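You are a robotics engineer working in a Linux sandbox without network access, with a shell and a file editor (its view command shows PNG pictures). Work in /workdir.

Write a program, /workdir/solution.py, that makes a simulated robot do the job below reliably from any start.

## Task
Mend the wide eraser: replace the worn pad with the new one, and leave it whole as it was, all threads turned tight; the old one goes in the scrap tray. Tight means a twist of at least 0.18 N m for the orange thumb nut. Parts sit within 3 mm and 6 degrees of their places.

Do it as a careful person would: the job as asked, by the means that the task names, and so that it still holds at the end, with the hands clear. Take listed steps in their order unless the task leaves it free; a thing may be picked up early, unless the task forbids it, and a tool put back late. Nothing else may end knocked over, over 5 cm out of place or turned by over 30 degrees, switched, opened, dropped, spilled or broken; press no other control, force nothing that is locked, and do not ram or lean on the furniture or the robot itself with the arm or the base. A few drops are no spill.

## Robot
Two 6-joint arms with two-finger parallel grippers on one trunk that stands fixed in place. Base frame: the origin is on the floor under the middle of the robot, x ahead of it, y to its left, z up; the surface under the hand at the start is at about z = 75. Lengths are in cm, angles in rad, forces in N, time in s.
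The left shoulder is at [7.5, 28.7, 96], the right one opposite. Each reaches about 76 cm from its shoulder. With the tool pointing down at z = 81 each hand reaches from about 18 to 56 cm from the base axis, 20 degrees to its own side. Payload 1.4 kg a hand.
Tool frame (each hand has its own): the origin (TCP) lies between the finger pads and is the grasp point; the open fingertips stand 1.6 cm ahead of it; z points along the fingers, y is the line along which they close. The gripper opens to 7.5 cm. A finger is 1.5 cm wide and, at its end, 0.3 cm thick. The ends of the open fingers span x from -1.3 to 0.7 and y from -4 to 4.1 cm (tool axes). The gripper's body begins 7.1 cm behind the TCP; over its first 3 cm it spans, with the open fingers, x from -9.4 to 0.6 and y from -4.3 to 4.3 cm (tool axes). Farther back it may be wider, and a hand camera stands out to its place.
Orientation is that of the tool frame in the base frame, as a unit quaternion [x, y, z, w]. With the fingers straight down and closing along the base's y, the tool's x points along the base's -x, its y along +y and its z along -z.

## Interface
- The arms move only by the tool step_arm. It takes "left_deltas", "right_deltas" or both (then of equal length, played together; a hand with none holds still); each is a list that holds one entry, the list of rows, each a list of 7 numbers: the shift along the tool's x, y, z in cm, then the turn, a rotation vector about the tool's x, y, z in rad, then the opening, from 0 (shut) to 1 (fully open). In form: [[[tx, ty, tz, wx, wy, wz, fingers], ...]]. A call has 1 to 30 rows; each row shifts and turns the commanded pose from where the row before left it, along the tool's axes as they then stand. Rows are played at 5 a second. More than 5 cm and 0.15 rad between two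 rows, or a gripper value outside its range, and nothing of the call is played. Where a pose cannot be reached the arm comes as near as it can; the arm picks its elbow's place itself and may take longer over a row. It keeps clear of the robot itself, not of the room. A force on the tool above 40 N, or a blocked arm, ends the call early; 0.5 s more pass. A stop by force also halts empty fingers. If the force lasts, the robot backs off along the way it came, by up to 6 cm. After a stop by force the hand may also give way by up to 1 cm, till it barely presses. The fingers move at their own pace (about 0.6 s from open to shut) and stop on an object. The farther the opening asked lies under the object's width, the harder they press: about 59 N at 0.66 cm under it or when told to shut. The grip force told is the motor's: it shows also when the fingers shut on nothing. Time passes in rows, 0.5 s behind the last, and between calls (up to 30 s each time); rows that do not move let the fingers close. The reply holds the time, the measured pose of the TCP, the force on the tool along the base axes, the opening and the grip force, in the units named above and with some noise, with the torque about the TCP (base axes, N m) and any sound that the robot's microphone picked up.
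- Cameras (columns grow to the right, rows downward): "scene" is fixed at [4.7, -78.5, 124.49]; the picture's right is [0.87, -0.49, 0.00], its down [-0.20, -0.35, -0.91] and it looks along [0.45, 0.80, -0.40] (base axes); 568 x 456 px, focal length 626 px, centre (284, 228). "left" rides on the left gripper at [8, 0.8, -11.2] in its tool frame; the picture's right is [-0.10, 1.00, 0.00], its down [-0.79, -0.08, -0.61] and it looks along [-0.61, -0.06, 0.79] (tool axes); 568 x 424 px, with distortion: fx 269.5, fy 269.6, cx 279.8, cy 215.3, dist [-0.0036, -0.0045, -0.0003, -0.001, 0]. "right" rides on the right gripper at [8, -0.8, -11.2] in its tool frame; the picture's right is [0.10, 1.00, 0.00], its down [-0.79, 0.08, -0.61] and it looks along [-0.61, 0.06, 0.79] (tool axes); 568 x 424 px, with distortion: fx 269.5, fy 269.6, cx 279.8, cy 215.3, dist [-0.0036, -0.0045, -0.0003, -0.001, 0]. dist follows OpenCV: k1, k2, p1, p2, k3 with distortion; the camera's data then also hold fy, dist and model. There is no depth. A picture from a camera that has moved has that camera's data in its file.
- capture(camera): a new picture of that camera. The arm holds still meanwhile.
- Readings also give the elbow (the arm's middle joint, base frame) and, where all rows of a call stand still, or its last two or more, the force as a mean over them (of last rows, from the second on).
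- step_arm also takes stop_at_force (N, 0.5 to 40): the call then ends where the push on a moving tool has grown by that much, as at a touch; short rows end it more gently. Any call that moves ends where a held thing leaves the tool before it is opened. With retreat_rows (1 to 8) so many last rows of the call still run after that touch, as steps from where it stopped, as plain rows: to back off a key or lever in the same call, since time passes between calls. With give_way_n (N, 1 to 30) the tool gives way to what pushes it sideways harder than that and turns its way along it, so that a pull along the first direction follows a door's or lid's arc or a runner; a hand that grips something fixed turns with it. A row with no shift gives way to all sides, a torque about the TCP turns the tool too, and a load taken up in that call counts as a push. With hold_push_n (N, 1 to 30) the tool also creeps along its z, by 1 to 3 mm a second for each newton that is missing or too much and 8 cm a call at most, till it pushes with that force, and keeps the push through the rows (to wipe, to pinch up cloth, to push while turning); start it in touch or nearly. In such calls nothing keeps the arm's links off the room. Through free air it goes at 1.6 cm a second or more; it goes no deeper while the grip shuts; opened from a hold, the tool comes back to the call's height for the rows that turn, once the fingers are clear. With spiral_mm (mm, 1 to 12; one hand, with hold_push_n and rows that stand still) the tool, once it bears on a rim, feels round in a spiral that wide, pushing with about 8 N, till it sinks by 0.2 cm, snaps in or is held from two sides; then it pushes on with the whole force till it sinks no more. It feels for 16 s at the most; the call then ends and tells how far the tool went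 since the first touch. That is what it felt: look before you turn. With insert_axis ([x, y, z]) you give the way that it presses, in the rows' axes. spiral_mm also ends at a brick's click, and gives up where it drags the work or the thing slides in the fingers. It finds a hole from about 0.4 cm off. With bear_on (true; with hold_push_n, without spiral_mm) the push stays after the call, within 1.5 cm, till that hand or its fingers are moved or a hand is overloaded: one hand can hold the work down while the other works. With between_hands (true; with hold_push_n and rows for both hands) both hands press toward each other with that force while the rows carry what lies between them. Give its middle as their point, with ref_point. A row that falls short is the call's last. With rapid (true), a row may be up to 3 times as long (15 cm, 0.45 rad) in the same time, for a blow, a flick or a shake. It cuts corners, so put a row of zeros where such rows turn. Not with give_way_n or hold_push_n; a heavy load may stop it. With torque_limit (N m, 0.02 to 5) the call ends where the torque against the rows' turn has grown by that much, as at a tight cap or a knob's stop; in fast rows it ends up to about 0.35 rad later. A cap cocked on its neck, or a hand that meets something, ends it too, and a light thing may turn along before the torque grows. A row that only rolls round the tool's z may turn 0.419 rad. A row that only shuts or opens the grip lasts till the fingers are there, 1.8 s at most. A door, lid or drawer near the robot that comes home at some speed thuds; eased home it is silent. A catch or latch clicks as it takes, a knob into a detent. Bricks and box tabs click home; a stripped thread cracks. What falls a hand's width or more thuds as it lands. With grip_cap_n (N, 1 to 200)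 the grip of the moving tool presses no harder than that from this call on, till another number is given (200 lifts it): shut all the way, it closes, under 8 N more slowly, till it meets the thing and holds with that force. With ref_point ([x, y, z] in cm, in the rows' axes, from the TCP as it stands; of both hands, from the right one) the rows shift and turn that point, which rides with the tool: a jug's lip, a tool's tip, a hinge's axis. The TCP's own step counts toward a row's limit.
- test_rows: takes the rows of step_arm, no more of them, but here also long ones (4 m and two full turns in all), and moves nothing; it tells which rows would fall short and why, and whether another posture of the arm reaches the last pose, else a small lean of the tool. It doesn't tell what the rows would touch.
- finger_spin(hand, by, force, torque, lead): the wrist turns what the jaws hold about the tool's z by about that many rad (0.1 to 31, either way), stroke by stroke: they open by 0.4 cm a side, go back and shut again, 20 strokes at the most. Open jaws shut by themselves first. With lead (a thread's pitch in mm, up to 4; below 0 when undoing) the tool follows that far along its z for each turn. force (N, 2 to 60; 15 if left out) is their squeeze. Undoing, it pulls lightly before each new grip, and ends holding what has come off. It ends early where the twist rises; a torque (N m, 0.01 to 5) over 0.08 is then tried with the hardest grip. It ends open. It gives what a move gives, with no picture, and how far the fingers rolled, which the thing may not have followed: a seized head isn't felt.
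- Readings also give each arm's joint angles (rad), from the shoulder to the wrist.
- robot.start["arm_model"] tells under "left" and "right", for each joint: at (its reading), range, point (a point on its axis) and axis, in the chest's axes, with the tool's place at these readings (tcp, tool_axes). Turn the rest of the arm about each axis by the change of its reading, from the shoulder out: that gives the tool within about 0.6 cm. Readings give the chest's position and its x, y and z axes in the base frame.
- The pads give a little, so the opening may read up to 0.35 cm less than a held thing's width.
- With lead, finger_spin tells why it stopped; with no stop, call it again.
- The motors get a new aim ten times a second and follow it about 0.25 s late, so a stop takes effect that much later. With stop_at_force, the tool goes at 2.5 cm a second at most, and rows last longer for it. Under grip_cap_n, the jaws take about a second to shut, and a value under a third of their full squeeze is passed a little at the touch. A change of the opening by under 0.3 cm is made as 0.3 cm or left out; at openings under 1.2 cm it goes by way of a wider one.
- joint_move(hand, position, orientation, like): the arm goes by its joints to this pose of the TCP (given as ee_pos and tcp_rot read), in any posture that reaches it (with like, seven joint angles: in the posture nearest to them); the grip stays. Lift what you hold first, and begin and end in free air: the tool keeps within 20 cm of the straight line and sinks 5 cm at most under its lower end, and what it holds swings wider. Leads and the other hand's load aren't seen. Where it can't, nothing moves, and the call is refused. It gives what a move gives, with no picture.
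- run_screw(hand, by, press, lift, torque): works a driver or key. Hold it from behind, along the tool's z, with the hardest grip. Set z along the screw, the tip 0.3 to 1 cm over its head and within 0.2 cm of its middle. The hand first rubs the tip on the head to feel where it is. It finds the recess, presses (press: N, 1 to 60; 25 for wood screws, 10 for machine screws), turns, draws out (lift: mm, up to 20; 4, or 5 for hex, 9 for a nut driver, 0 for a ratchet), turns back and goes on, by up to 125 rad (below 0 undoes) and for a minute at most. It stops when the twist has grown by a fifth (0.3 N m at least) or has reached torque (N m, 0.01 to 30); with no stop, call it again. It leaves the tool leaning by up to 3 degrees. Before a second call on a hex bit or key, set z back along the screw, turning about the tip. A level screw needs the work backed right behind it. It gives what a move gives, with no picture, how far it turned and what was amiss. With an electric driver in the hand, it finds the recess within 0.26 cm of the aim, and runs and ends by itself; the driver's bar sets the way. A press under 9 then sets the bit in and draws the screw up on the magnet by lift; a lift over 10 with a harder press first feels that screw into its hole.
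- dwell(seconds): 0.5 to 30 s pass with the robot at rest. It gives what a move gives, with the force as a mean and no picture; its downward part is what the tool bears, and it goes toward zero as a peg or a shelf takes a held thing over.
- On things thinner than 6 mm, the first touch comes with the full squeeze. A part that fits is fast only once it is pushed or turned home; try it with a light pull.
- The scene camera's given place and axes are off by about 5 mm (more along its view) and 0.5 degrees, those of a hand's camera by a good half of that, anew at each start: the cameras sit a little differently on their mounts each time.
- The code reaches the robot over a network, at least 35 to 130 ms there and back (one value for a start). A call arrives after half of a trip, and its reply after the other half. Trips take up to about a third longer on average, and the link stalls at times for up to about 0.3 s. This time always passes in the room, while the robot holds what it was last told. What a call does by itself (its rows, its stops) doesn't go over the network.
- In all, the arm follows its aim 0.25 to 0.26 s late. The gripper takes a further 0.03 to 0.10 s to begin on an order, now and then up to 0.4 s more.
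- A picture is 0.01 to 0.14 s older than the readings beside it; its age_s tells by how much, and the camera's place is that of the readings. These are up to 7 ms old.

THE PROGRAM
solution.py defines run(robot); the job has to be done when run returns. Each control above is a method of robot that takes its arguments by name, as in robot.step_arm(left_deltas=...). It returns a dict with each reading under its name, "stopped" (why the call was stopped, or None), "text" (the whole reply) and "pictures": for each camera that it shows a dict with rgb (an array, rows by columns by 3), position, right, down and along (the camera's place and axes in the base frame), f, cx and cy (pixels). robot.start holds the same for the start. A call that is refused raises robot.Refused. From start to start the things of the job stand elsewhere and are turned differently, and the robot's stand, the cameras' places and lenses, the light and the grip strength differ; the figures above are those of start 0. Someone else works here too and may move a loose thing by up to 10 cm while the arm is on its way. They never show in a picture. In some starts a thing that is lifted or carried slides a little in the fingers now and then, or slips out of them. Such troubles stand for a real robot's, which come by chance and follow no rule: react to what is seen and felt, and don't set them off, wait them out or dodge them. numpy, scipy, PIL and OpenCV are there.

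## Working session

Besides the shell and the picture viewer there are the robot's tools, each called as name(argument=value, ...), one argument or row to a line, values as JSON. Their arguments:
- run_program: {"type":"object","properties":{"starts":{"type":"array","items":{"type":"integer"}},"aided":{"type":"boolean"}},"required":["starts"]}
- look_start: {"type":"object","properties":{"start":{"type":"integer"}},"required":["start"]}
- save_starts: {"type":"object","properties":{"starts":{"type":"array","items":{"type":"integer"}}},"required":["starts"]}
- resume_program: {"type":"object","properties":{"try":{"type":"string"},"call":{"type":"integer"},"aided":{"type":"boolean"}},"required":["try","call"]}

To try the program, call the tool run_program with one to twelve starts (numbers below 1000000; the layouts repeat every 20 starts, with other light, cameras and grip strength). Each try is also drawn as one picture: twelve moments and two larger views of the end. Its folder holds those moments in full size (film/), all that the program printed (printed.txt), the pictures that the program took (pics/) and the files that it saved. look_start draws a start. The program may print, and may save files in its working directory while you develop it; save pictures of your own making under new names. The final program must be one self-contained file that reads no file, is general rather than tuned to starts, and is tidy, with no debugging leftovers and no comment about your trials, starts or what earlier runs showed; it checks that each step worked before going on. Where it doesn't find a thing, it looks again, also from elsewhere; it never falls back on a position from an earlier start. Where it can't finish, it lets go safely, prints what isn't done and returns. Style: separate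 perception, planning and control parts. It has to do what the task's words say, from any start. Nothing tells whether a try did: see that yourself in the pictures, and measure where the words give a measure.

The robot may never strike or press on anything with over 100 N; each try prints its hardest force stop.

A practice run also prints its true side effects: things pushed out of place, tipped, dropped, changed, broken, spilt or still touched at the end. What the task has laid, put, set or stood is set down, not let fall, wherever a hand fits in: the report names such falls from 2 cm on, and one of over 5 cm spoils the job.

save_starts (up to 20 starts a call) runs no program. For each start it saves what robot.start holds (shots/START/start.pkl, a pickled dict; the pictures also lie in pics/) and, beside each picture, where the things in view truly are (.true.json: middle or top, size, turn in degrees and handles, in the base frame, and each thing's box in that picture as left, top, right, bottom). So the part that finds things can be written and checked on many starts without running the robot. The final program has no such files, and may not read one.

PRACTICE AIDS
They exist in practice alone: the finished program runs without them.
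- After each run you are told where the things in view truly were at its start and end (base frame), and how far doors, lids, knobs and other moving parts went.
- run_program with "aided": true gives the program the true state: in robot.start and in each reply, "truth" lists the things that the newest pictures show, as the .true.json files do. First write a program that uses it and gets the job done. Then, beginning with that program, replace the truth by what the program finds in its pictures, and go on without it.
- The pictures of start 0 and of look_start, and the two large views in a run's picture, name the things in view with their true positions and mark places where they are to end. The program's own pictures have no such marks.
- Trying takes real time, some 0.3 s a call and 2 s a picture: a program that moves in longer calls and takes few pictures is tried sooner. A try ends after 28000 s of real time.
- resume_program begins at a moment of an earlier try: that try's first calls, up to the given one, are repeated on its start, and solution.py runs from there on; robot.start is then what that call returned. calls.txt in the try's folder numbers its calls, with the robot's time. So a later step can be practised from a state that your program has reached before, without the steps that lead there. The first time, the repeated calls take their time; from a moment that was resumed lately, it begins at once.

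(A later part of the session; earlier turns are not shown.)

```bash
cd /workdir/src; cat a_geometry.py b_solids.py b_tparts.py
```

```text
import copy
import functools
import itertools
import re
from dataclasses import dataclass

import cv2
import numpy as np
from scipy.spatial import ConvexHull
from scipy.spatial.transform import Rotation

# ======================================================================================
# Geometry: poses are 4 x 4 matrices, lengths are in cm and angles in rad
# ======================================================================================

X, Y, Z = np.eye(3)
inv = np.linalg.inv
norm = np.linalg.norm


def unit(v):
    return v / np.maximum(norm(v, axis=-1, keepdims=True), 1e-12)


def dot(a, b):
    return (a * b).sum(axis=-1)


def wrap(angle, period=2 * np.pi):
    return (angle + period / 2) % period - period / 2


def rot(vector):
    return cv2.Rodrigues(np.asarray(vector, float))[0]


def rotvec(matrix):
    return Rotation.from_matrix(matrix[:3, :3]).as_rotvec()


def pose(position=(0, 0, 0), rotation=None):
    matrix = np.eye(4)
    matrix[:3, 3] = position
    if rotation is not None:
        matrix[:3, :3] = rotation
    return matrix


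def shift(x=0.0, y=0.0, z=0.0):
    return pose((x, y, z))


def turn(vector):
    return pose(rotation=rot(vector))


def flat(x, y, z, yaw=0.0):
    """The pose of something that stands upright."""
    return pose((x, y, z), rot(Z * yaw))


def raised(matrix, height):
    return shift(z=height) @ matrix


def place_of(matrix):
    return matrix[..., :3, 3].copy()


def yaw_of(matrix):
    return np.arctan2(matrix[1, 0], matrix[0, 0])


def tilt_of(matrix):
    return np.arccos(np.clip(matrix[2, 2], -1, 1))


def apply(matrix, points):
    """Points moved by a pose, or by each of a stack of poses."""
    return np.asarray(points, float) @ matrix[..., :3, :3].swapaxes(-1, -2) + matrix[..., None, :3, 3]


def to_twist(matrix):
    return np.concatenate([matrix[:3, 3], rotvec(matrix)])


def from_twist(twist):
    return pose(twist[:3], rot(twist[3:]))


def between(start, end, share):
    """The pose that lies a share of the way from start to end."""
    return start @ from_twist(share * to_twist(inv(start) @ end))


def doubt_of(sideways, upward, tilt, yaw):
    """The covariance of a pose, as a twist in its own frame."""
    return np.diag(np.square([sideways, sideways, upward, tilt, tilt, yaw]))


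def carried(doubt, placed):
    """A frame's doubt as that of a second frame, which is placed in the first."""
    back = inv(placed)
    slopes = np.kron(np.eye(2), back[:3, :3])
    slopes[:3, 3:] = np.cross(place_of(back), back[:3, :3].T).T
    return slopes @ doubt @ slopes.T


# ======================================================================================
# Perception: solids, their outlines and what they hide
# ======================================================================================

COLOURS = {
    "board": (0.86, 1.03, 1.00), "blue": (0.22, 0.55, 1.35), "orange": (1.60, 0.62, 0.16),
    "brass": (1.25, 1.00, 0.28), "red": (1.60, 0.20, 0.20), "steel": (1.00, 1.00, 1.04),
    "felt": (1.00, 1.00, 0.96), "worn": (0.95, 0.92, 1.15), "plate": (0.98, 0.97, 1.06),
    "finger": (1.00, 1.00, 1.00), "unknown": (1.00, 1.00, 1.00),
}
MATERIALS = list(COLOURS)
VIVID = ["blue", "orange", "red", "brass"]
SAMPLE_STEP = 0.25


def along_line(start, end, step=SAMPLE_STEP, margin=0.1):
    """Points on a straight edge, and its direction at each."""
    length = norm(end - start)
    count = max(1, int((length - 2 * margin) / step))
    share = (margin + (np.arange(count) + 0.5) / count * (length - 2 * margin)) / length
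    return start + np.outer(share, end - start), np.tile((end - start) / length, (count, 1))


def joined(edges):
    if not edges:
        return np.zeros((0, 3)), np.zeros((0, 3))
    return np.vstack([e[0] for e in edges]), np.vstack([e[1] for e in edges])


class Solid:
    """A convex shape given by its planes, less the hollows that are cut from it."""

    def __init__(self, material, planes, corners, hollows=()):
        self.material, self.planes, self.corners, self.hollows = material, planes, corners, hollows
        self.middle = (corners.min(axis=0) + corners.max(axis=0)) / 2
        self.bound = norm(corners - self.middle, axis=1).max()

    def span(self, eye, ways, swell=0.0):
        """Where rays enter and leave the convex shape."""
        slope = ways @ self.planes[:, :3].T
        crossing = (self.planes[:, 3] + swell - self.planes[:, :3] @ eye) / np.where(slope == 0, 1e-9, slope)
        return np.where(slope < 0, crossing, -np.inf).max(axis=1), np.where(slope >= 0, crossing, np.inf).min(axis=1)

    def depths(self, eye, ways):
        """How far rays go before they meet the solid."""
        depths, toward = np.full(len(ways), np.inf), self.middle - eye
        near = np.flatnonzero((ways @ toward) ** 2 > toward @ toward - self.bound ** 2)
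        if len(near):
            enter, leave = self.span(eye, ways[near])
            for hollow in self.hollows:
                opens, closes = hollow.span(eye, ways[near], 0.003)
                enter = np.where((opens <= enter) & (enter < closes), closes, enter)
            depths[near] = np.where((enter < leave) & (enter > 0), enter, np.inf)
        return depths

    def gaps(self, points):
        """Roughly how far points lie outside the convex shape."""
        return (points @ self.planes[:, :3].T - self.planes[:, 3]).max(axis=1)

    def outline(self, eye):
        return joined([])


def hull(corners):
    """A shape that only hides things and stands in the way."""
    return Solid("unknown", np.unique(ConvexHull(corners).equations.round(5), axis=0) * [1, 1, 1, -1], corners)


class Box(Solid):
    """An upright box; with rounded edges only its silhouette counts as outline."""

    def __init__(self, material, length, width, foot, top, x=0.0, rounding=0.0, hollows=()):
        middle, half = np.array([x, 0.0, (foot + top) / 2]), np.array([length, width, top - foot]) / 2
        core, self.rounding = half - rounding, rounding
        normals = [sign * axis for axis in np.eye(3) for sign in (1, -1)]
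        if rounding:
            normals += [unit(a + b) for a, b in itertools.combinations(normals, 2) if a @ b == 0]
        normals = np.array(normals)
        planes = np.column_stack([normals, normals @ middle + np.abs(normals) @ core + rounding])
        super().__init__(material, planes, middle + half * list(itertools.product((1, -1), repeat=3)), hollows)
        self.edges = []
        for k, sign_a, sign_b in itertools.product(range(3), (1, -1), (1, -1)):
            along, a, b = np.roll(np.eye(3), -k, axis=0) * [[1], [sign_a], [sign_b]]
            centre = middle + (a + b) * core
            self.edges.append((a, b, centre, *along_line(centre - along * core, centre + along * core)))
        self.rims = joined([edge[3:] for edge in self.edges if not edge[4][0, 2]])

    def outline(self, eye):
        edges = [hollow.rims for hollow in self.hollows]
        for a, b, centre, points, tangents in self.edges:
            ahead, aside = (eye - centre) @ a, (eye - centre) @ b
            facing = int(ahead > self.rounding) + int(aside > self.rounding)
            if facing == 1 or (facing == 2 and not self.rounding):
                outward = (aside * a - ahead * b) * np.sign(aside - ahead) / np.hypot(ahead, aside)
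                edges.append((points + self.rounding * outward, tangents))
        return joined(edges)


class Bevelled(Solid):
    """An upright box whose upper edges are cut off."""

    def __init__(self, material, length, width, foot, top, bevel, x=0.0):
        signs = np.array([(1, 1, 0), (-1, 1, 0), (-1, -1, 0), (1, -1, 0)])
        corners = np.vstack([signs * [length / 2 - inset, width / 2 - inset, 0] + [x, 0, z]
                             for inset, z in ((0, foot), (0, top - bevel), (bevel, top))])
        super().__init__(material, hull(corners).planes, corners)
        on_face = np.abs(corners @ self.planes[:, :3].T - self.planes[:, 3]) < 1e-3
        self.edges = [(on_face[i] & on_face[j], along_line(corners[i], corners[j]))
                      for i, j in itertools.combinations(range(len(corners)), 2)
                      if (on_face[i] & on_face[j]).sum() > 1 and norm(corners[i] - corners[j]) > 1]

    def outline(self, eye):
        facing_eye = self.planes[:, :3] @ eye > self.planes[:, 3]
        return joined([edge for faces, edge in self.edges if facing_eye[faces].any()])


class Cylinder(Solid):
    """An upright cylinder."""

    def __init__(self, material, radius, foot, top, x=0.0, hollows=()):
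        self.radius, self.foot, self.top, self.axis = radius, foot, top, x * X
        sides, self.spokes = self.fan(16), self.fan(int(np.clip(radius * 40, 12, 52)))
        planes = np.vstack([np.column_stack([sides, sides @ self.axis + radius * 0.99]), [*Z, top], [*-Z, -foot]])
        corners = np.vstack([self.ring(sides, height)[0] for height in (foot, top)])
        super().__init__(material, planes, corners, hollows)
        self.rims = joined([self.ring(self.spokes, height) for height in (foot, top)])

    @staticmethod
    def fan(count):
        angles = np.arange(count) * 2 * np.pi / count
        return np.column_stack([np.cos(angles), np.sin(angles), np.zeros(count)])

    def ring(self, spokes, height):
        return self.axis + self.radius * spokes + Z * height, spokes[:, [1, 0, 2]] * [-1, 1, 0]

    def outline(self, eye):
        offset = (eye - self.axis) * [1, 1, 0]
        near = self.spokes @ offset > self.radius
        edges = [hollow.rims for hollow in self.hollows]
        edges += [self.ring(self.spokes[near | (eye[2] > self.top)], self.top),
                  self.ring(self.spokes[near | (eye[2] < self.foot)], self.foot)]
        if norm(offset) > self.radius and self.top - self.foot > 0.5:
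            for sign in (1, -1):
                spoke = rot(Z * sign * np.arccos(self.radius / norm(offset))) @ unit(offset)
                limb = self.axis + self.radius * spoke
                edges.append(along_line(limb + Z * self.foot, limb + Z * self.top, 0.16, 0.05))
        return joined(edges)


def cast(bodies, rays):
    """How far rays from the camera go to each solid of bodies, given as (solids, pose) pairs."""
    depths = []
    for solids, placed in bodies:
        eye, ways = place_of(inv(placed)), rays @ placed[:3, :3]
        depths += [solid.depths(eye, ways) for solid in solids]
    return np.array(depths)


# ======================================================================================
# Perception: the things of the job, each with its origin in the middle of its underside
# ======================================================================================

BOARD_Z, BOARD_SIZE = 75.9, (76.0, 32.0)
STUD_X, STUD_TOP, PAD_PITCH = 10.0, 5.8, 4.7
PAD_SEAT, FRAME_SEAT, WASHER_SEAT, NUT_SEAT, NUT_FREE = 2.2, 2.6, 3.4, 4.2, 4.8
THREAD_PITCH = 0.1
TRAY_FLOOR = 0.4
FULL_OPENING = 7.5
POCKETS = (-PAD_PITCH, 0.0, PAD_PITCH)
STUDS = (-STUD_X, STUD_X)


def body_solids():
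    pockets = [Box("blue", 4.1, 4.96, PAD_SEAT - 0.1, FRAME_SEAT, x) for x in POCKETS]
    label = Box("unknown", 9.4, 6.06, 0.0, 1.7)
    return [Box("blue", 23.55, 5.98, 0.1, PAD_SEAT, rounding=0.27), label,
            Box("blue", 14.1, 5.5, PAD_SEAT - 0.1, FRAME_SEAT, hollows=pockets),
            *[Cylinder("blue", 0.9, PAD_SEAT, FRAME_SEAT, x) for x in STUDS],
            *[Cylinder("steel", 0.3, FRAME_SEAT, STUD_TOP - 0.07, x) for x in STUDS]]


def pad_solids(felt, x=0.0, z=0.0):
    return [Box("plate", 4.0, 4.8, z, z + 0.41, x), Bevelled(felt, 3.2, 3.79, z + 0.4, z + 3.07, 0.19, x)]


def frame_solids(x=0.0, z=0.0):
    windows = [Box("steel", 3.35, 3.95, z, z + 0.8, x + along) for along in POCKETS]
    holes = [Cylinder("steel", 0.39, z, z + 0.8, x + along) for along in STUDS]
    return [Box("steel", 23.24, 5.35, z, z + 0.8, x, hollows=windows + holes)]


def washer_solids(x=0.0, z=0.0):
    return [Cylinder("brass", 1.073, z, z + 0.79, x, [Cylinder("brass", 0.37, z, z + 0.79, x)])]


def nut_solids(x=0.0, z=0.0):
    return [Cylinder("orange", radius, z + foot, z + top, x, [Cylinder("orange", 0.3, z + foot, z + top, x)])
            for radius, foot, top in ((1.293, 0.44, 1.5), (0.95, 0.0, 0.44))]


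def tray_solids():
    return [Box("red", 15.1, 13.0, 0.0, 3.0, rounding=0.35, hollows=[Box("red", 14.0, 12.0, TRAY_FLOOR, 3.0)])]


@dataclass(frozen=True)
class Kind:
    """What a thing looks like and how it is gripped."""
    name: str
    build: object
    size: tuple
    shades: tuple
    symmetry: float
    across: float = 0.0
    tip_height: float = 0.0
    squeeze: float = 0.0
    crosswise: float = 0.0

    @functools.lru_cache(maxsize=None)
    def solids(self, *shifted):
        return self.build(*shifted)

    @property
    def round(self):
        return self.symmetry < 1

    def width_in(self, grip):
        return self.crosswise if self.crosswise and abs(grip[0, 1]) > 0.7 else self.across


BODY = Kind("eraser", body_solids, (23.6, 6.0, 2.6), ("blue", "orange", "worn"), np.pi)
TRAY = Kind("scrap tray", tray_solids, (15.0, 13.0, 3.0), ("red",), np.pi)
NEW_PAD = Kind("new pad", functools.partial(pad_solids, "felt"), (4.0, 4.8, 3.1), ("grey",), np.pi, 3.85, 1.1, 15.0, 3.27)
WORN_PAD = Kind("worn pad", functools.partial(pad_solids, "worn"), (4.0, 4.8, 3.1), ("worn", "grey"), np.pi, 3.85, 1.1, 15.0, 3.27)
FRAME = Kind("frame", frame_solids, (23.2, 5.3, 0.8), ("grey",), np.pi, 5.3, 0.1, 200.0)
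WASHER = Kind("washer", washer_solids, (2.2, 2.2, 0.8), ("brass", "wood"), np.pi / 12, 2.2, 0.1, 20.0)
NUT = Kind("nut", nut_solids, (2.6, 2.6, 1.5), ("orange",), np.pi / 12, 2.6, 0.4, 25.0)

FINGER_EDGE = np.array([(0.72, 2.29, -5.05), (0.67, 1.51, -3.05), (0.64, 0.69, -0.95), (0.64, 0.49, 0.35),
                        (0.64, 0.26, 1.53), (0.64, 0.0, 1.53), (-0.45, 0.0, 1.53), (-1.56, 0.0, 0.35),
                        (-2.80, 0.0, -1.55), (-3.88, 0.0, -3.25)])


def finger_outline(opening):
    """The fingers' silhouette as their own camera sees it, in the tool's frame."""
    edges = []
    for side in (1, -1):
        corners = (FINGER_EDGE + Y * opening / 2) * [1, side, 1]
        edges += [along_line(a, b, min(0.25, norm(b - a) / 3), 0.03) for a, b in zip(corners, corners[1:])]
    points, tangents = joined(edges)
    return Outline(points, tangents, np.full((len(points), 2), MATERIALS.index("finger")))


@functools.lru_cache(maxsize=None)
def gripper_solids(opening):
    """What a gripper hides, with a little to spare, in the tool's frame."""
    tip = [(0.75, -0.05, 1.7), (0.75, 0.38, 1.7), (-0.6, -0.05, 1.7), (-0.6, 0.38, 1.7), (-1.7, -0.05, 0.35),
           (0.75, -0.05, -1.0), (0.75, 0.8, -1.0), (-2.6, -0.05, -1.0)]
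    wing = [(0.75, -0.05, -0.9), (0.75, 0.8, -0.9), (-2.5, -0.05, -0.9), (0.9, 2.5, -5.2), (1.0, 2.5, -6.4),
            (1.0, -0.05, -6.4), (-6.2, -0.05, -6.4)]
    fingers = [hull((np.array(corners) + Y * opening / 2) * [1, side, 1]) for corners in (tip, wing) for side in (1, -1)]
    return [*fingers, Box("unknown", 10.6, 9.0, -24.0, -5.7, x=-4.3)]
```

```bash
cd /workdir/src; cat c_fit.py d_search.py
```

```text
# ======================================================================================
# Perception: pictures and their colours
# ======================================================================================


def tint_of(colours):
    """Red and blue against green, as logarithms: shadows hardly change it."""
    logs = np.log(np.asarray(colours, np.float32))
    return logs[..., ::2] - logs[..., 1:2]


SHADES = {"board": (0.0, 0.0), "grey": (0.125, 0.03), "worn": (0.24, 0.30), "wood": (0.33, -0.55),
          "blue": (-0.22, 0.38), "orange": (1.05, -1.05), "brass": (0.42, -1.0), "red": (1.45, 0.05)}


class View:
    """A picture with its lens, the place that is read for its camera, and its colour cast."""

    def __init__(self, picture, board_tint=None):
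        self.rgb = picture["rgb"].astype(np.float32)
        self.focal = np.array([picture["f"], picture.get("fy", picture["f"])], float)
        self.centre = np.array([picture["cx"], picture["cy"]], float) - 0.5
        self.lens = np.array(picture.get("dist", np.zeros(5)), float)
        self.size = np.array(self.rgb.shape[1::-1])
        axes = np.column_stack([picture["right"], picture["down"], picture["along"]])
        self.camera = pose(picture["position"], Rotation.from_matrix(axes).as_matrix())
        self.blurred = cv2.GaussianBlur(self.rgb, (0, 0), 1.3) + 1
        self.board_tint = self.find_board_tint(board_tint)
        red, blue = np.exp(self.board_tint - tint_of(COLOURS["board"]))
        self.smooth = cv2.GaussianBlur(self.rgb, (0, 0), 0.7) / np.float32([red, 1, blue])

    def find_board_tint(self, earlier):
        """The board is the greenest of the large pale areas in front of the robot."""
        pixels = np.mgrid[2:self.size[0]:5, 2:self.size[1]:5].reshape(2, -1).T
        colours, ground = self.blurred[pixels[:, 1], pixels[:, 0]], self.on_level(self.camera, pixels, BOARD_Z)
        tints = tint_of(colours)
        tints = tints[(colours[:, 1] > 25) & (colours[:, 1] < 235) & (norm(tints - [-0.08, 0], axis=1) < 0.3)
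                      & (np.abs(ground[:, 0] - 38) < 22) & (np.abs(ground[:, 1]) < 45)]
        if earlier is not None:
            start, anchor = earlier, 40.0
        elif len(tints):
            start, anchor = tints[np.argsort(tints @ [1, 0.5])[len(tints) // 8]], 1e-6
        else:
            return tint_of(COLOURS["board"])
        tint = start
        for _ in range(6):
            weights = np.exp(-0.5 * ((tints - tint) ** 2).sum(axis=1) / 0.035 ** 2)
            tint = (weights @ tints + anchor * start) / (weights.sum() + anchor)
        return tint

    def shades(self):
        """For each pixel the number of the nearest of SHADES, or -1 where it is too dark to tell."""
        tints = tint_of(self.blurred) - np.float32(self.board_tint)
        nearest = np.argmin([((tints - np.float32(shade)) ** 2).sum(axis=2) for shade in SHADES.values()], axis=0)
        return np.where(self.blurred.max(axis=2) > 12, nearest, -1).astype(np.int8)

    def distortion(self, plane):
        k1, k2, p1, p2, k3 = self.lens
        x, y = np.clip(plane, -1.5, 1.5).T
        r2 = x * x + y * y
        radial = r2 * (k1 + r2 * (k2 + r2 * k3))
        return np.column_stack([x * radial + 2 * p1 * x * y + p2 * (r2 + 2 * x * x),
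                                y * radial + 2 * p2 * x * y + p1 * (r2 + 2 * y * y)])

    def project(self, points):
        """Pixels of points given in the camera's frame."""
        points = np.atleast_2d(points)
        plane = points[:, :2] / np.maximum(points[:, 2:], 0.1)
        return (plane + self.distortion(plane)) * self.focal + self.centre

    def rays(self, pixels):
        """Unit rays, in the camera's frame, through pixels."""
        seen = (np.atleast_2d(pixels) - self.centre) / self.focal
        plane = seen - self.distortion(seen - self.distortion(seen))
        return unit(np.column_stack([plane, np.ones(len(plane))]))

    def on_level(self, camera, pixels, height):
        """Where the rays through pixels meet a level, in the base frame."""
        ways = self.rays(pixels) @ camera[:3, :3].T
        return place_of(camera) + ways * (height - camera[2, 3]) / np.minimum(ways[:, 2:], -1e-3)

    def holds(self, pixels, margin=0):
        return np.all((pixels > margin) & (pixels < self.size - 1 - margin), axis=-1)

    def colours(self, pixels):
        """Colours, freed of their cast, at a table of pixels."""
        pixels = pixels.astype(np.float32)
        return cv2.remap(self.smooth, pixels[..., 0], pixels[..., 1], cv2.INTER_LINEAR, borderMode=cv2.BORDER_REPLICATE)


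# ======================================================================================
# Perception: fitting a shape's outline to a picture
# ======================================================================================


def edge_filters():
    """What tells an edge between two materials from a shadow's.

    Beside a vivid material it is the colour mix that is blind to the plainer one, and between
    the board and something grey it is the step in tint."""
    mixes, steps = np.zeros((len(MATERIALS), len(MATERIALS), 3)), np.zeros((len(MATERIALS), len(MATERIALS), 2))
    for (i, first), (j, second) in itertools.permutations(enumerate(MATERIALS), 2):
        ranks = [VIVID.index(m) if m in VIVID else len(VIVID) for m in (first, second)]
        if ranks[0] < ranks[1]:
            vivid, plain = unit(np.array(COLOURS[first])), unit(np.array(COLOURS[second]))
            mix = unit(vivid - (vivid @ plain) * plain)
            mixes[i, j], mixes[j, i] = -mix, mix
        elif first == "board" and second not in VIVID:
            step = tint_of(COLOURS[second]) - tint_of(COLOURS[first])
            steps[i, j], steps[j, i] = step / (step @ step), -step / (step @ step)
    return mixes, steps


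MIXES, TINT_STEPS = edge_filters()
TRUST = np.where(MIXES.any(axis=2), 1.0, np.where(TINT_STEPS.any(axis=2), 0.8, 0.4))


@dataclass
class Outline:
    """Points on the edges that should show, with the materials on their two sides."""
    points: np.ndarray
    tangents: np.ndarray
    sides: np.ndarray

    @property
    def trust(self):
        return TRUST[tuple(self.sides.T)]

    def in_picture(self, view, placed):
        pixels = view.project(apply(placed, self.points))
        ways = unit(view.project(apply(placed, self.points + 0.02 * self.tangents)) - pixels)
        return pixels, ways, ways[:, ::-1] * [1, -1]


def materials_of(bodies):
    return np.array([MATERIALS.index(solid.material) for solids, _ in bodies for solid in solids])


def visible_outline(view, solids, placed, others=()):
    """The edges of solids that neither they nor the other bodies hide."""
    edges = [solid.outline(place_of(inv(placed))) for solid in solids]
    points, tangents = joined(edges)
    owners = np.repeat(np.arange(len(solids)), [len(e[0]) for e in edges])
    pixels, _, normals = Outline(points, tangents, None).in_picture(view, placed)
    seen = apply(placed, points)
    keep = view.holds(pixels, 4) & (seen[:, 2] > 2) & (np.abs(dot(unit(seen), tangents @ placed[:3, :3].T)) < 0.93)
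    points, tangents, owners, pixels, normals, seen = (a[keep] for a in (points, tangents, owners, pixels, normals, seen))
    bodies = [(solids, placed), *others]
    materials = materials_of(bodies)
    depths = cast(bodies, view.rays(np.vstack([pixels - 1.5 * normals, pixels + 1.5 * normals])))
    first, depths = depths.argmin(axis=0).reshape(2, -1), depths.min(axis=0).reshape(2, -1)
    sides = np.where(np.isfinite(depths), materials[first], MATERIALS.index("board")).T
    own = (first == owners) & np.isfinite(depths)
    unhidden = depths > norm(seen, axis=1) * (1 - 3 / view.focal[0]) - 0.08
    shown = own.any(axis=0) & unhidden.any(axis=0) & (own | unhidden).all(axis=0)
    shown &= (sides != MATERIALS.index("unknown")).all(axis=1)
    shown &= ~np.isin(sides, [MATERIALS.index(name) for name in ("blue", "red")]).all(axis=1)
    return Outline(points[shown], tangents[shown], sides[shown])


def edge_candidates(view, outline, placed, reach):
    """For each outline point, where across it the picture has a fitting edge, and how clear."""
    pixels, ways, normals = outline.in_picture(view, placed)
    offsets = np.arange(-np.ceil(reach) - 3, np.ceil(reach) + 3.1, 0.5)
    line = pixels[:, None] + offsets[:, None] * normals[:, None]
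    profile = sum(view.colours(line + along * ways[:, None]) for along in (-1.3, 0, 1.3)) / 3
    slope = (profile[:, 6:-2] - profile[:, 2:-6]) / 2
    level = norm(profile[:, 5:-5], axis=2)
    mixes, steps = MIXES[tuple(outline.sides.T)], TINT_STEPS[tuple(outline.sides.T)]
    by_mix, by_tint = mixes.any(axis=1)[:, None], steps.any(axis=1)[:, None]
    response = np.where(by_mix, np.einsum("ntc,nc->nt", slope, mixes), norm(slope, axis=2))
    before, here, after = response[:, :-2], np.maximum(response[:, 1:-1], 0), response[:, 2:]
    peak = (here > before) & (here >= after) & view.holds(line[:, 5:-5], 1)
    nudge = np.where(peak, 0.25 * (before - after) / np.minimum(before - 2 * here + after, -1e-6), 0)
    contrast = (here / np.where(by_mix | by_tint, 1.5 + 0.012 * level, 2.5 + 0.02 * level)) ** 3
    tints = tint_of(profile + 2)
    tinted = np.clip(0.15 + 1.8 * np.einsum("ntc,nc->nt", tints[:, 10:] - tints[:, :-10], steps), 0, 1)
    clarity = peak * contrast / (1 + contrast) * np.where(by_tint, tinted, 1)
    rival = np.maximum((here * clarity).max(axis=1, keepdims=True), 1e-6)
    return offsets[5:-5] + nudge, clarity * np.sqrt(np.minimum(1.3 * here / rival, 1)), normals


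def pixel_slopes(view, points, placed, normals):
    """How far each point moves across its edge, in pixels, for a small twist of its body."""
    seen = apply(placed, points)
    across = normals * view.focal / seen[:, 2:]
    push = np.column_stack([across, -dot(across, seen[:, :2]) / seen[:, 2]]) @ placed[:3, :3]
    return np.hstack([push, np.cross(points, push)])


def agreement(view, outline, placed):
    """For each outline point, from 0 to 1, whether the picture has its edge."""
    offsets, clarity, _ = edge_candidates(view, outline, placed, 3)
    return (clarity * np.exp(-0.5 * (offsets / 1.2) ** 2)).max(axis=1)


@dataclass
class Fit:
    """A body's pose in the camera's frame, its covariance, and how well the picture bears it out."""
    placed: np.ndarray
    doubt: np.ndarray
    score: float = 0.0
    support: float = 0.0

    @property
    def merit(self):
        return (self.score - 0.25) * self.support ** 0.3


def fit_outline(view, outline_at, guess, doubt, reach, start=None):
    """Draw an outline onto the picture's edges.

    outline_at gives the outline for a pose, doubt the covariance of the guess as a twist in the
    body's frame, and reach how many pixels the search starts with."""
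    placed, prior = guess if start is None else start, inv(doubt)
    for stage, width in enumerate([*np.geomspace(max(reach / 2, 1.0), 0.9, 1 + int(np.log2(reach) * 1.4)), 0.8]):
        if stage % 2 == 0:
            outline = outline_at(placed)
        trust = outline.trust
        if trust.sum() < 8:
            return Fit(guess, doubt)
        offsets, clarity, normals = edge_candidates(view, outline, placed, max(2.5 * width, 3))
        slopes = pixel_slopes(view, outline.points, placed, normals)
        away, step = to_twist(inv(guess) @ placed), np.zeros(6)
        for _ in range(5):
            belief = clarity * np.exp(-0.5 * ((offsets - (slopes @ step)[:, None]) / width) ** 2)
            total = belief.sum(axis=1)
            aim = (belief * offsets).sum(axis=1) / np.maximum(total, 1e-9)
            weights = trust * np.minimum(total, 1) * total / (total + 0.15)
            weights /= width * (1 + weights.sum() / 80)
            information = prior + slopes.T @ (slopes * weights[:, None])
            step = np.linalg.solve(information, slopes.T @ (weights * aim) - prior @ away)
        placed = placed @ from_twist(step)
    votes = agreement(view, outline, placed)
    return Fit(placed, inv(information), votes @ trust / trust.sum(), trust.sum())


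def fit_body(view, solids, guess, doubt, reach, others=(), start=None):
    """Fit solids to the picture while other bodies, as (solids, pose) pairs, may hide them."""
    return fit_outline(view, lambda placed: visible_outline(view, solids, placed, others), guess, doubt, reach, start)


# ======================================================================================
# Perception: searching a picture for a thing
# ======================================================================================

CELL = 0.5
GRID_X, GRID_Y = np.arange(8.0, 72.0, CELL), np.arange(-62.0, 62.0, CELL)
GRID = np.stack([*np.meshgrid(GRID_X, GRID_Y), np.full((len(GRID_Y), len(GRID_X)), BOARD_Z)], axis=-1)


def seen_from_above(view, camera, height, others=()):
    """A map of the shades that show on a level over the board; -1 where it is hidden."""
    seen = apply(inv(camera), GRID.reshape(-1, 3) + Z * height)
    pixels = view.project(seen)
    shown = np.flatnonzero(view.holds(pixels, 1) & (seen[:, 2] > 2))
    if others:
        shown = shown[cast(others, unit(seen[shown])).min(axis=0) > norm(seen[shown], axis=1) + 0.2]
    shades = np.full(len(seen), -1)
    shades[shown] = view.shades[tuple(np.round(pixels[shown, ::-1]).astype(int).T)]
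    return shades.reshape(GRID.shape[:2])


def is_shade(shades, *names):
    return np.isin(shades, [list(SHADES).index(name) for name in names])


def beyond(size, yaw, rounded=False):
    """A small map of how far each cell lies outside a thing in its middle."""
    count = int(np.hypot(size[0] + 4, size[1] + 4) / 2 / CELL)
    cells = np.mgrid[-count:count + 1, -count:count + 1][::-1].transpose(1, 2, 0) * CELL @ rot(Z * yaw)[:2, :2]
    return norm(cells, axis=2) - size[0] / 2 if rounded else (np.abs(cells) - np.array(size[:2]) / 2).max(axis=2)


def footprint(kind, yaw):
    """Weights for the cells that a thing surely covers, and for those just round it."""
    outside = beyond(kind.size, yaw, kind.round)
    inner, ring = np.clip(0.5 - (outside + 0.3) / CELL, 0, 1), (outside > 0.3) & (outside < 1.6)
    return inner / inner.sum(), ring / ring.sum()


def summed(evidence, weights):
    return cv2.filter2D(np.float32(evidence), -1, np.float32(weights), borderType=cv2.BORDER_CONSTANT)


def peaks(scores, yaws, apart, count, least):
    """Upright poses at the highest of scores, which has one map for each yaw."""
    places = []
    while len(places) < count and scores.max() > least:
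        turned, row, column = np.unravel_index(scores.argmax(), scores.shape)
        places.append(flat(*GRID[row, column], yaws[turned]))
        scores[:, norm(GRID - GRID[row, column], axis=2) < apart] = least
    return places


def likely_places(view, camera, kind, others=(), count=3):
    """Upright poses on the board at which the picture's colours suggest a thing, the best first."""
    levels = np.array([seen_from_above(view, camera, share * kind.size[2], others) for share in (0.2, 0.85)])
    bare = is_shade(levels, "board").any(axis=0)
    own = is_shade(levels, *kind.shades).any(axis=0) & ~bare
    inside = 1.0 * own - 0.7 * bare
    if kind is BODY:
        inside += 0.5 * is_shade(levels, "grey").all(axis=0)
    yaws = [0.0] if kind.round else np.linspace(0, np.pi, 6 if kind.size[0] < 10 else 24, endpoint=False)
    shapes = [footprint(kind, yaw) for yaw in yaws]
    scores = [summed(inside, inner) + summed(1.0 * bare - own, ring) - 2 * (summed(own, inner) < 0.05) for inner, ring in shapes]
    return peaks(np.array(scores), yaws, 0.6 * kind.size[1], count, 0.45)


def board_place(evidence):
    """The board's pose from a map that is positive where it showed and negative where the desk did."""
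    yaws = np.radians(np.arange(-150, -29, 2))
    scores = [summed(evidence, np.clip(0.5 - beyond(BOARD_SIZE, yaw) / CELL, 0, 1)) for yaw in yaws]
    return peaks(np.array(scores), yaws, 1.0, 1, -np.inf)[0]


def best_fit(view, solids, guess, doubt, others, enough=0.62, tries=8, start=None):
    """Fit solids from the guess, and while that is poor, from other poses that its doubt allows."""
    middle = guess if start is None else start
    corners = np.vstack([solid.corners for solid in solids])[::5]
    slopes = np.vstack([pixel_slopes(view, corners, middle, np.tile(way, (len(corners), 1))) for way in np.eye(2)])
    scatter = np.sqrt(np.median(((slopes @ doubt) * slopes).sum(axis=1)))
    reach = float(np.clip(3 * scatter, 4, 16))
    best = fit_body(view, solids, guess, doubt, reach, others, middle)
    jolts = np.random.default_rng(0).multivariate_normal(np.zeros(6), doubt * min(1.5, (9 / scatter) ** 2), tries)
    for jolt in jolts:
        if best.score > enough or not best.support:
            break
        fit = fit_body(view, solids, guess, doubt, max(reach / 2, 4), others, middle @ from_twist(jolt))
        if fit.merit > best.merit:
            best = fit
    return best
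```

```bash
cd /workdir/src; cat e_kinematics.py f_world.py
```

```text
# ======================================================================================
# Perception: where the hands truly are
# ======================================================================================

SIDES = {"left": 1, "right": -1}
JOINT_RANGE = np.array([[-2.583, 3.019], [-1.536, 2.059], [0.035, 3.054], [-1.536, 1.536],
                        [0.035, 3.107], [-2.059, 2.059]])
SHOULDER_OUT, UPPER_ARM, FOREARM, FOREARM_BEND, WRIST_LINK = 2.0, 26.4, 25.224, 0.2402, 7.4
WRIST_TO_TCP = np.array([4.4, 0.0, 16.63])


def arm_base(side):
    return np.array([6.0, 30.0 * SIDES[side], 96.0])


def arm_chain(side, joints):
    """The places of shoulder, elbow, forearm's end and wrist, and the tool's pose."""
    sign = SIDES[side]
    swivel = rot(Z * -sign * joints[0])
    pitches = np.cumsum(joints[1:4]) - [0, FOREARM_BEND, 0]
    links = [SHOULDER_OUT * X] + [length * np.array([np.sin(pitch), 0, np.cos(pitch)])
                                  for length, pitch in zip((UPPER_ARM, FOREARM, WRIST_LINK), pitches)]
    points = arm_base(side) + np.cumsum(links, axis=0) @ swivel.T
    axes = swivel @ rot(Y * pitches[2]) @ rot(X * sign * (np.pi / 2 - joints[4])) @ rot(Z * -sign * joints[5])
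    return points, pose(points[3] + axes @ WRIST_TO_TCP, axes)


def tool_at(side, joints):
    return arm_chain(side, joints)[1]


def joints_for(side, tool):
    """The joint angles for a tool pose or a stack of them, and the length that the arm has to spare."""
    sign = SIDES[side]
    wrist = place_of(tool) - tool[..., :3, :3] @ WRIST_TO_TCP - arm_base(side)
    outward = unit(wrist * [1, 1, 0])
    leftward = outward[..., [1, 0, 2]] * [-1, 1, 0]
    ahead, aside, along = (tool[..., :3, k] for k in range(3))
    pitch = np.arctan2(dot(along, outward), along[..., 2]) % (2 * np.pi)
    out = dot(wrist, outward) - SHOULDER_OUT - WRIST_LINK * np.sin(pitch)
    up = wrist[..., 2] - WRIST_LINK * np.cos(pitch)
    bend = np.arccos(np.clip((out ** 2 + up ** 2 - UPPER_ARM ** 2 - FOREARM ** 2) / (2 * UPPER_ARM * FOREARM), -1, 1))
    shoulder = np.arctan2(out, up) - np.arctan2(FOREARM * np.sin(bend), UPPER_ARM + FOREARM * np.cos(bend))
    elbow = bend + FOREARM_BEND
    level = np.cos(pitch)[..., None] * outward - np.sin(pitch)[..., None] * Z
    joints = [-sign * np.arctan2(outward[..., 1], outward[..., 0]), shoulder, elbow, pitch - shoulder - elbow,
              np.arccos(np.clip(-sign * dot(along, leftward), -1, 1)), sign * np.arctan2(dot(aside, level), dot(ahead, level))]
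    return np.stack(joints, axis=-1), UPPER_ARM + FOREARM - np.hypot(out, up)


class Estimate:
    """A Kalman filter for how each arm differs from its readings and for the eraser's place.

    An arm has joint offsets, sag at shoulder and elbow, a shift of its foot, and a small rest
    that holds only near the pose at which it was last seen."""

    ARM_DOUBT = np.array([0.02, 0.02, 0.025, 0.06, 0.05, 0.06, 0.012, 0.012, 1.2, 1.0, 0.6,
                          0.09, 0.09, 0.09, 0.003, 0.003, 0.002])
    OFFSETS, SAG, FOOT, REST = slice(0, 6), slice(6, 8), slice(8, 11), slice(11, 17)
    ERASER = slice(34, 37)

    def __init__(self):
        self.state = np.zeros(37)
        self.doubt = np.diag(np.square([*self.ARM_DOUBT, *self.ARM_DOUBT, 50.0, 50.0, 3.0]))
        self.last_seen = {}

    def restore(self, other):
        self.state, self.doubt = other.state.copy(), other.doubt.copy()

    def slots(self, side):
        return np.arange(17) + (0 if side == "left" else 17)

    def joint_errors(self, arm, joints):
        forearm = FOREARM * np.sin(joints[..., 1] + joints[..., 2] - FOREARM_BEND)
        levers = np.stack([UPPER_ARM * np.sin(joints[..., 1]) + forearm - 35, forearm - 24], axis=-1) / 35
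        return arm[self.OFFSETS] + (arm[self.SAG] * levers) @ np.eye(6)[1:3]

    def true_tool(self, side, reading, state=None):
        arm = (self.state if state is None else state)[self.slots(side)]
        joints = joints_for(side, reading)[0]
        return (pose(arm[self.FOOT]) @ tool_at(side, joints + self.joint_errors(arm, joints))
                @ from_twist(arm[self.REST]))

    def true_joints(self, side, tool):
        """The joint readings at which the tool is truly at a pose, and the arm's spare length."""
        arm = self.state[self.slots(side)]
        joints, spare = joints_for(side, pose(-arm[self.FOOT]) @ tool @ inv(from_twist(arm[self.REST])))
        return joints - self.joint_errors(arm, joints - self.joint_errors(arm, joints)), spare

    def eraser(self, state=None):
        x, y, yaw = (self.state if state is None else state)[self.ERASER]
        return flat(x, y, BOARD_Z, yaw)

    def set_eraser(self, placed, sideways, yaw):
        self.state[self.ERASER] = placed[0, 3], placed[1, 3], yaw_of(placed)
        self.doubt[self.ERASER, :] = self.doubt[:, self.ERASER] = 0
        self.loosen_eraser(sideways, yaw)

    def loosen_eraser(self, sideways, yaw):
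        self.doubt[self.ERASER, self.ERASER] += np.diag(np.square([sideways, sideways, yaw]))

    def age(self, side, reading):
        """Let the arm's small rest fade with the way that it has come since it was last seen."""
        way = to_twist(inv(self.last_seen.get(side, reading)) @ reading)
        self.last_seen[side] = reading
        kept = 0.97 * np.exp(-np.hypot(norm(way[:3]) / 15, norm(way[3:]) / 1.2) ** 1.5)
        rest = self.slots(side)[self.REST]
        self.state[rest] *= kept
        self.doubt[rest, :] *= kept
        self.doubt[:, rest] *= kept
        self.doubt[rest, rest] += (1 - kept ** 2) * self.ARM_DOUBT[self.REST] ** 2

    def linearise(self, predict):
        """A pose that follows from the state, with the slopes of its twist."""
        expected = predict(self.state)
        moved = inv(expected) @ np.array([predict(state) for state in self.state + 1e-6 * np.eye(len(self.state))])
        return expected, np.array([*place_of(moved).T, moved[:, 2, 1], moved[:, 0, 2], moved[:, 1, 0]]) / 1e-6

    def absorb(self, slopes, expected_doubt, change, remaining_doubt):
        gain = self.doubt @ slopes.T @ inv(expected_doubt)
        self.state = self.state + gain @ change
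        self.doubt = self.doubt - gain @ (expected_doubt - remaining_doubt) @ gain.T
        self.doubt = (self.doubt + self.doubt.T) / 2

    def tie_to_reading(self, side, reading):
        """Take in that the fingertips lie within some millimetres of where they are read."""
        expected, slopes = self.linearise(lambda state: self.true_tool(side, reading, state))
        slopes = slopes[:3]
        before = slopes @ self.doubt @ slopes.T
        after = inv(inv(before) + np.eye(3) / 0.6 ** 2)
        self.absorb(slopes, before, after @ place_of(inv(expected) @ reading) / 0.6 ** 2, after)


# ======================================================================================
# Perception: what is known of the room
# ======================================================================================


class Link:
    """The way to the robot; it keeps the newest readings."""

    def __init__(self, robot):
        self.robot, self.reply = robot, robot.start

    def call(self, control, **arguments):
        self.reply = getattr(self.robot, control)(**arguments)
        return self.reply

    def ask(self, control, **arguments):
        return getattr(self.robot, control)(**arguments)["text"]

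    def picture(self, camera):
        return self.robot.capture(camera=camera)["pictures"][camera]

    def read(self, side, name):
        return self.reply[f"{side}_{name}"]

    def reading(self, side):
        return pose(self.read(side, "ee_pos"), Rotation.from_quat(self.read(side, "tcp_rot")).as_matrix())


@dataclass(eq=False)
class Thing:
    """A thing with its pose on what holds it: the eraser, the board, a hand, or None if unknown."""
    kind: Kind
    seat: np.ndarray = None
    holder: str = None
    placed: np.ndarray = None
    doubt: np.ndarray = None

    def put(self, holder, placed, doubt=None):
        self.holder, self.placed, self.doubt = holder, placed, doubt

    def seated(self):
        self.put("eraser", self.seat)
        return self


@dataclass
class Match:
    """A fit together with what the estimate had expected of it."""
    fit: Fit
    guess: np.ndarray
    slopes: np.ndarray
    doubt: np.ndarray


ON_BOARD = doubt_of(0.5, 0.03, 0.004, 0.06)
JUST_FOUND = doubt_of(1.0, 0.03, 0.004, 0.25)
IN_JAWS = np.diag(np.square([0.15, 0.03, 0.13, 0.005, 0.015, 0.005]))
SLID_IN_JAWS = np.diag(np.square([0.15, 0.03, 0.1, 0.005, 0.08, 0.005]))
PINCH = shift(z=1.1)


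class World:
    """Follows the hands, the eraser and its parts through the pictures."""

    def __init__(self, link):
        self.link, self.estimate = link, Estimate()
        self.nuts = [Thing(NUT, shift(x, 0, NUT_SEAT)).seated() for x in STUDS]
        self.washers = [Thing(WASHER, shift(x, 0, WASHER_SEAT)).seated() for x in STUDS]
        self.outer_pads = [Thing(NEW_PAD, shift(x, 0, PAD_SEAT)).seated() for x in POCKETS[::2]]
        self.frame = Thing(FRAME, shift(z=FRAME_SEAT)).seated()
        self.worn_pad, self.new_pad = Thing(WORN_PAD, shift(z=PAD_SEAT)).seated(), Thing(NEW_PAD, shift(z=PAD_SEAT))
        self.tray = Thing(TRAY)
        self.things = [*self.nuts, *self.washers, *self.outer_pads, self.frame, self.worn_pad, self.new_pad, self.tray]
        self.board, self.ground = None, np.zeros(GRID.shape[:2])
        self.eraser_known = self.eraser_in_view = False
        self.tints, self.mounts = {}, {}
        self.view = self.eye = None
        for side in SIDES:
            self.estimate.tie_to_reading(side, link.reading(side))
            self.mounts[side] = self.find_mount(side)

    def find_mount(self, side):
        """Where a camera truly sits on its hand, from how it sees the fingers."""
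        view = self.develop(side, self.link.reply["pictures"][side])
        told = inv(self.link.reading(side)) @ view.camera
        outline = finger_outline(self.link.read(side, "opening"))
        fit = fit_outline(view, lambda _: outline, inv(told), carried(doubt_of(0.3, 0.3, 0.004, 0.004), inv(told)), 20)
        return inv(fit.placed) if fit.score > 0.5 else told

    def develop(self, camera, picture):
        self.view, self.eye = View(picture, self.tints.get(camera)), camera
        self.tints.setdefault(camera, self.view.board_tint)
        return self.view

    def tool(self, side, state=None):
        return self.estimate.true_tool(side, self.link.reading(side), state)

    def camera(self, state=None):
        """The true pose of the camera that took the newest picture."""
        return self.tool(self.eye, state) @ self.mounts[self.eye] if self.eye in SIDES else self.view.camera

    @property
    def eraser(self):
        return self.estimate.eraser()

    def held_by(self, side):
        return next((thing for thing in self.things if thing.holder == side), None)

    def pose_of(self, thing):
        if thing.holder in SIDES:
            return self.tool(thing.holder) @ thing.placed
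        return self.eraser @ thing.placed if thing.holder == "eraser" else thing.placed

    def lose(self, thing):
        """It is no longer known where a thing is, only where it last was."""
        thing.put(None, self.pose_of(thing))

    def eraser_solids(self, without=()):
        parts = [thing for thing in self.things if thing.holder == "eraser" and thing not in without]
        return BODY.solids() + [solid for part in parts for solid in part.kind.solids(*part.placed[[0, 2], 3].round(1))]

    def bodies(self, without=(), hands=True):
        """All that is known to be there, as (solids, pose) pairs."""
        bodies = [(thing.kind.solids(), self.pose_of(thing)) for thing in self.things
                  if thing not in without and (thing.holder == "board" or hands and thing.holder in SIDES)]
        if self.eraser_known and BODY not in without:
            bodies.append((self.eraser_solids(without), self.eraser))
        if hands:
            bodies += [(gripper_solids(round(self.link.read(side, "opening"), 1)), self.tool(side)) for side in SIDES]
        return bodies

    def hiding(self, *without):
        """What may hide a thing in the newest picture, in its camera's frame."""
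        back = inv(self.camera())
        return [(solids, back @ placed) for solids, placed in self.bodies(without)]

    def match(self, solids, place, doubt, others, **options):
        """Fit solids that should lie at place(state), give or take doubt."""
        guess, slopes = self.estimate.linearise(lambda state: inv(self.camera(state)) @ place(state))
        doubt = doubt + slopes @ self.estimate.doubt @ slopes.T
        if self.eye not in SIDES:
            doubt = doubt + doubt_of(0.8, 0.6, 0.01, 0.01)
        return Match(best_fit(self.view, solids, guess, doubt, others, **options), guess, slopes, doubt)

    def take_in(self, match):
        self.estimate.absorb(match.slopes, match.doubt, to_twist(inv(match.guess) @ match.fit.placed), match.fit.doubt)

    def look(self, camera):
        """Take a picture and learn from it where the hand, what it holds and the eraser are."""
        self.study(camera, self.link.picture(camera))

    def study(self, camera, picture):
        self.develop(camera, picture)
        if camera in SIDES:
            self.estimate.age(camera, self.link.reading(camera))
            self.follow_held()
        self.eraser_in_view = self.follow_eraser() if self.eraser_known else self.find_eraser()

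    def follow_eraser(self):
        """Tells whether the eraser shows; if it is not quite where it was, it is sought more widely."""
        self.estimate.loosen_eraser(0.02, 0.001)
        solids, others = self.eraser_solids(), self.hiding(BODY)
        match = self.match(solids, self.estimate.eraser, 1e-8 * np.eye(6), others, tries=4)
        if match.fit.support < 30:
            return False
        if match.fit.score < 0.56 and match.fit.support > 90:
            before = copy.deepcopy(self.estimate)
            self.estimate.loosen_eraser(0.7, 0.06)
            wider = self.match(solids, self.estimate.eraser, 1e-8 * np.eye(6), others, tries=12)
            if wider.fit.score > max(match.fit.score + 0.08, 0.5) and wider.fit.support > 70:
                match = wider
            else:
                self.estimate.restore(before)
        if match.fit.score < 0.42:
            return self.find_eraser()
        self.take_in(match)
        return True

    def find_eraser(self):
        solids, others, before = self.eraser_solids(), self.hiding(BODY), copy.deepcopy(self.estimate)
        found = []
        for place in likely_places(self.view, self.camera(), BODY, others, 2):
            for along in (0.0, -2.0, 2.0):
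                half_turns = np.round((yaw_of(before.eraser()) - yaw_of(place)) / np.pi)
                self.estimate.set_eraser(place @ flat(along, 0, 0, np.pi * half_turns), 1.5, 0.1)
                match = self.match(solids, self.estimate.eraser, 1e-8 * np.eye(6), others, tries=4)
                if match.fit.score > 0.6 and match.fit.support > 120:
                    self.take_in(match)
                    found.append((match.fit.merit, copy.deepcopy(self.estimate)))
                self.estimate.restore(before)
        if found:
            self.estimate.restore(max(found, key=lambda entry: entry[0])[1])
            self.estimate.loosen_eraser(0.3, 0.01)
            self.eraser_known = True
        return bool(found)

    def grasped(self, thing, side, grip):
        """The jaws have centred and squared a thing, which was to be gripped with the tool at grip."""
        off = to_twist(inv(self.tool(side) @ PINCH) @ self.pose_of(thing) @ grip @ PINCH) * [1, 0, 1, 0, 1, 0]
        grasp = PINCH @ from_twist(off) @ inv(grip @ PINCH)
        thing.put(side, grasp, carried(IN_JAWS, inv(PINCH) @ grasp))

    def follow_held(self):
        """Refine how a thing lies in the fingers; only a clearly better fit tells that it has slid."""
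        thing, mount = self.held_by(self.eye), self.mounts[self.eye]
        if thing is None:
            return
        down = np.append(self.tool(self.eye)[2, :3] * [1, 0, 1], np.zeros(3))
        firm, slid = (thing.doubt + carried(doubt, inv(PINCH) @ thing.placed)
                      for doubt in (IN_JAWS / 50, SLID_IN_JAWS + 0.5 ** 2 * np.outer(down, down)))
        guess, others = inv(mount) @ thing.placed, self.hiding(thing)
        fit = best_fit(self.view, thing.kind.solids(), guess, firm, others, tries=0)
        wider = best_fit(self.view, thing.kind.solids(), guess, slid, others, 0.7, 12) if fit.score < 0.7 else fit
        if wider.score > max(fit.score + 0.13, 0.55) and wider.merit > fit.merit:
            fit = wider
        if fit.score > 0.42:
            thing.placed, thing.doubt = mount @ fit.placed, fit.doubt

    def follow(self, thing):
        """Find a loose thing in the newest picture: where it was, or else anywhere on the board."""
        others = self.hiding(thing)
        if thing.holder == "board" and self.settle_on(thing, [thing.placed], thing.doubt, others, 0.55):
            return True
        places = [place for place in likely_places(self.view, self.camera(), thing.kind, others)
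                  if self.board is None or self.over_edge(place_of(place)) < 1]
        turns = (0.0,) if thing.kind.round or thing.kind is FRAME else (0.0, np.pi / 2)
        return self.settle_on(thing, [place @ turn(Z * by) for place in places for by in turns], JUST_FOUND, others, 0.6)

    def settle_on(self, thing, places, doubt, others, least):
        """Take the best fit of a thing near one of places, if it is good enough."""
        matches = [self.match(thing.kind.solids(), lambda _, place=place: place, doubt, others, tries=4) for place in places]
        matches = [match for match in matches if match.fit.score > least and match.fit.support > 14 + thing.kind.size[0] * 4]
        if not matches:
            return False
        match = max(matches, key=lambda match: match.fit.merit)
        if thing.kind is not TRAY:
            self.take_in(match)
        seen = self.camera() @ match.fit.placed
        yaw = yaw_of(seen)
        if thing.holder == "board":
            yaw = yaw_of(thing.placed) + (0 if thing.kind.round else wrap(yaw - yaw_of(thing.placed), np.pi))
        thing.put("board", flat(*seen[:2, 3], self.floor_under(thing, seen), yaw), ON_BOARD)
        return True

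    def floor_under(self, thing, placed):
        inside = thing is not self.tray and self.tray.holder and (np.abs((inv(self.tray.placed) @ placed)[:2, 3]) < (7, 6)).all()
        return BOARD_Z + TRAY_FLOOR if inside else BOARD_Z

    def in_tray(self, thing):
        return thing.holder == "board" and self.floor_under(thing, thing.placed) > BOARD_Z

    def offset_from_seat(self, thing):
        """How a part that should be on the eraser lies against its place, or None if it does not show there."""
        fit = self.match(thing.kind.solids(), lambda state: self.estimate.eraser(state) @ thing.placed,
                         doubt_of(0.15, 0.2, 0.05, 0.04), self.hiding(thing), enough=0.75).fit
        if fit.score < 0.5 or fit.support < 12:
            return None
        return inv(self.eraser @ thing.placed) @ self.camera() @ fit.placed

    def map_board(self):
        shades = seen_from_above(self.view, self.camera(), 0.0, self.hiding())
        self.ground += 1.0 * is_shade(shades, "board") - is_shade(shades, "wood") - 0.3 * is_shade(shades, "grey")
        self.board = board_place(np.clip(self.ground, -1, 1))

    def over_edge(self, points):
        """How far points lie outside the board."""
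        return (np.abs(apply(inv(self.board), points)[..., :2]) - np.array(BOARD_SIZE) / 2).max(axis=-1)
```

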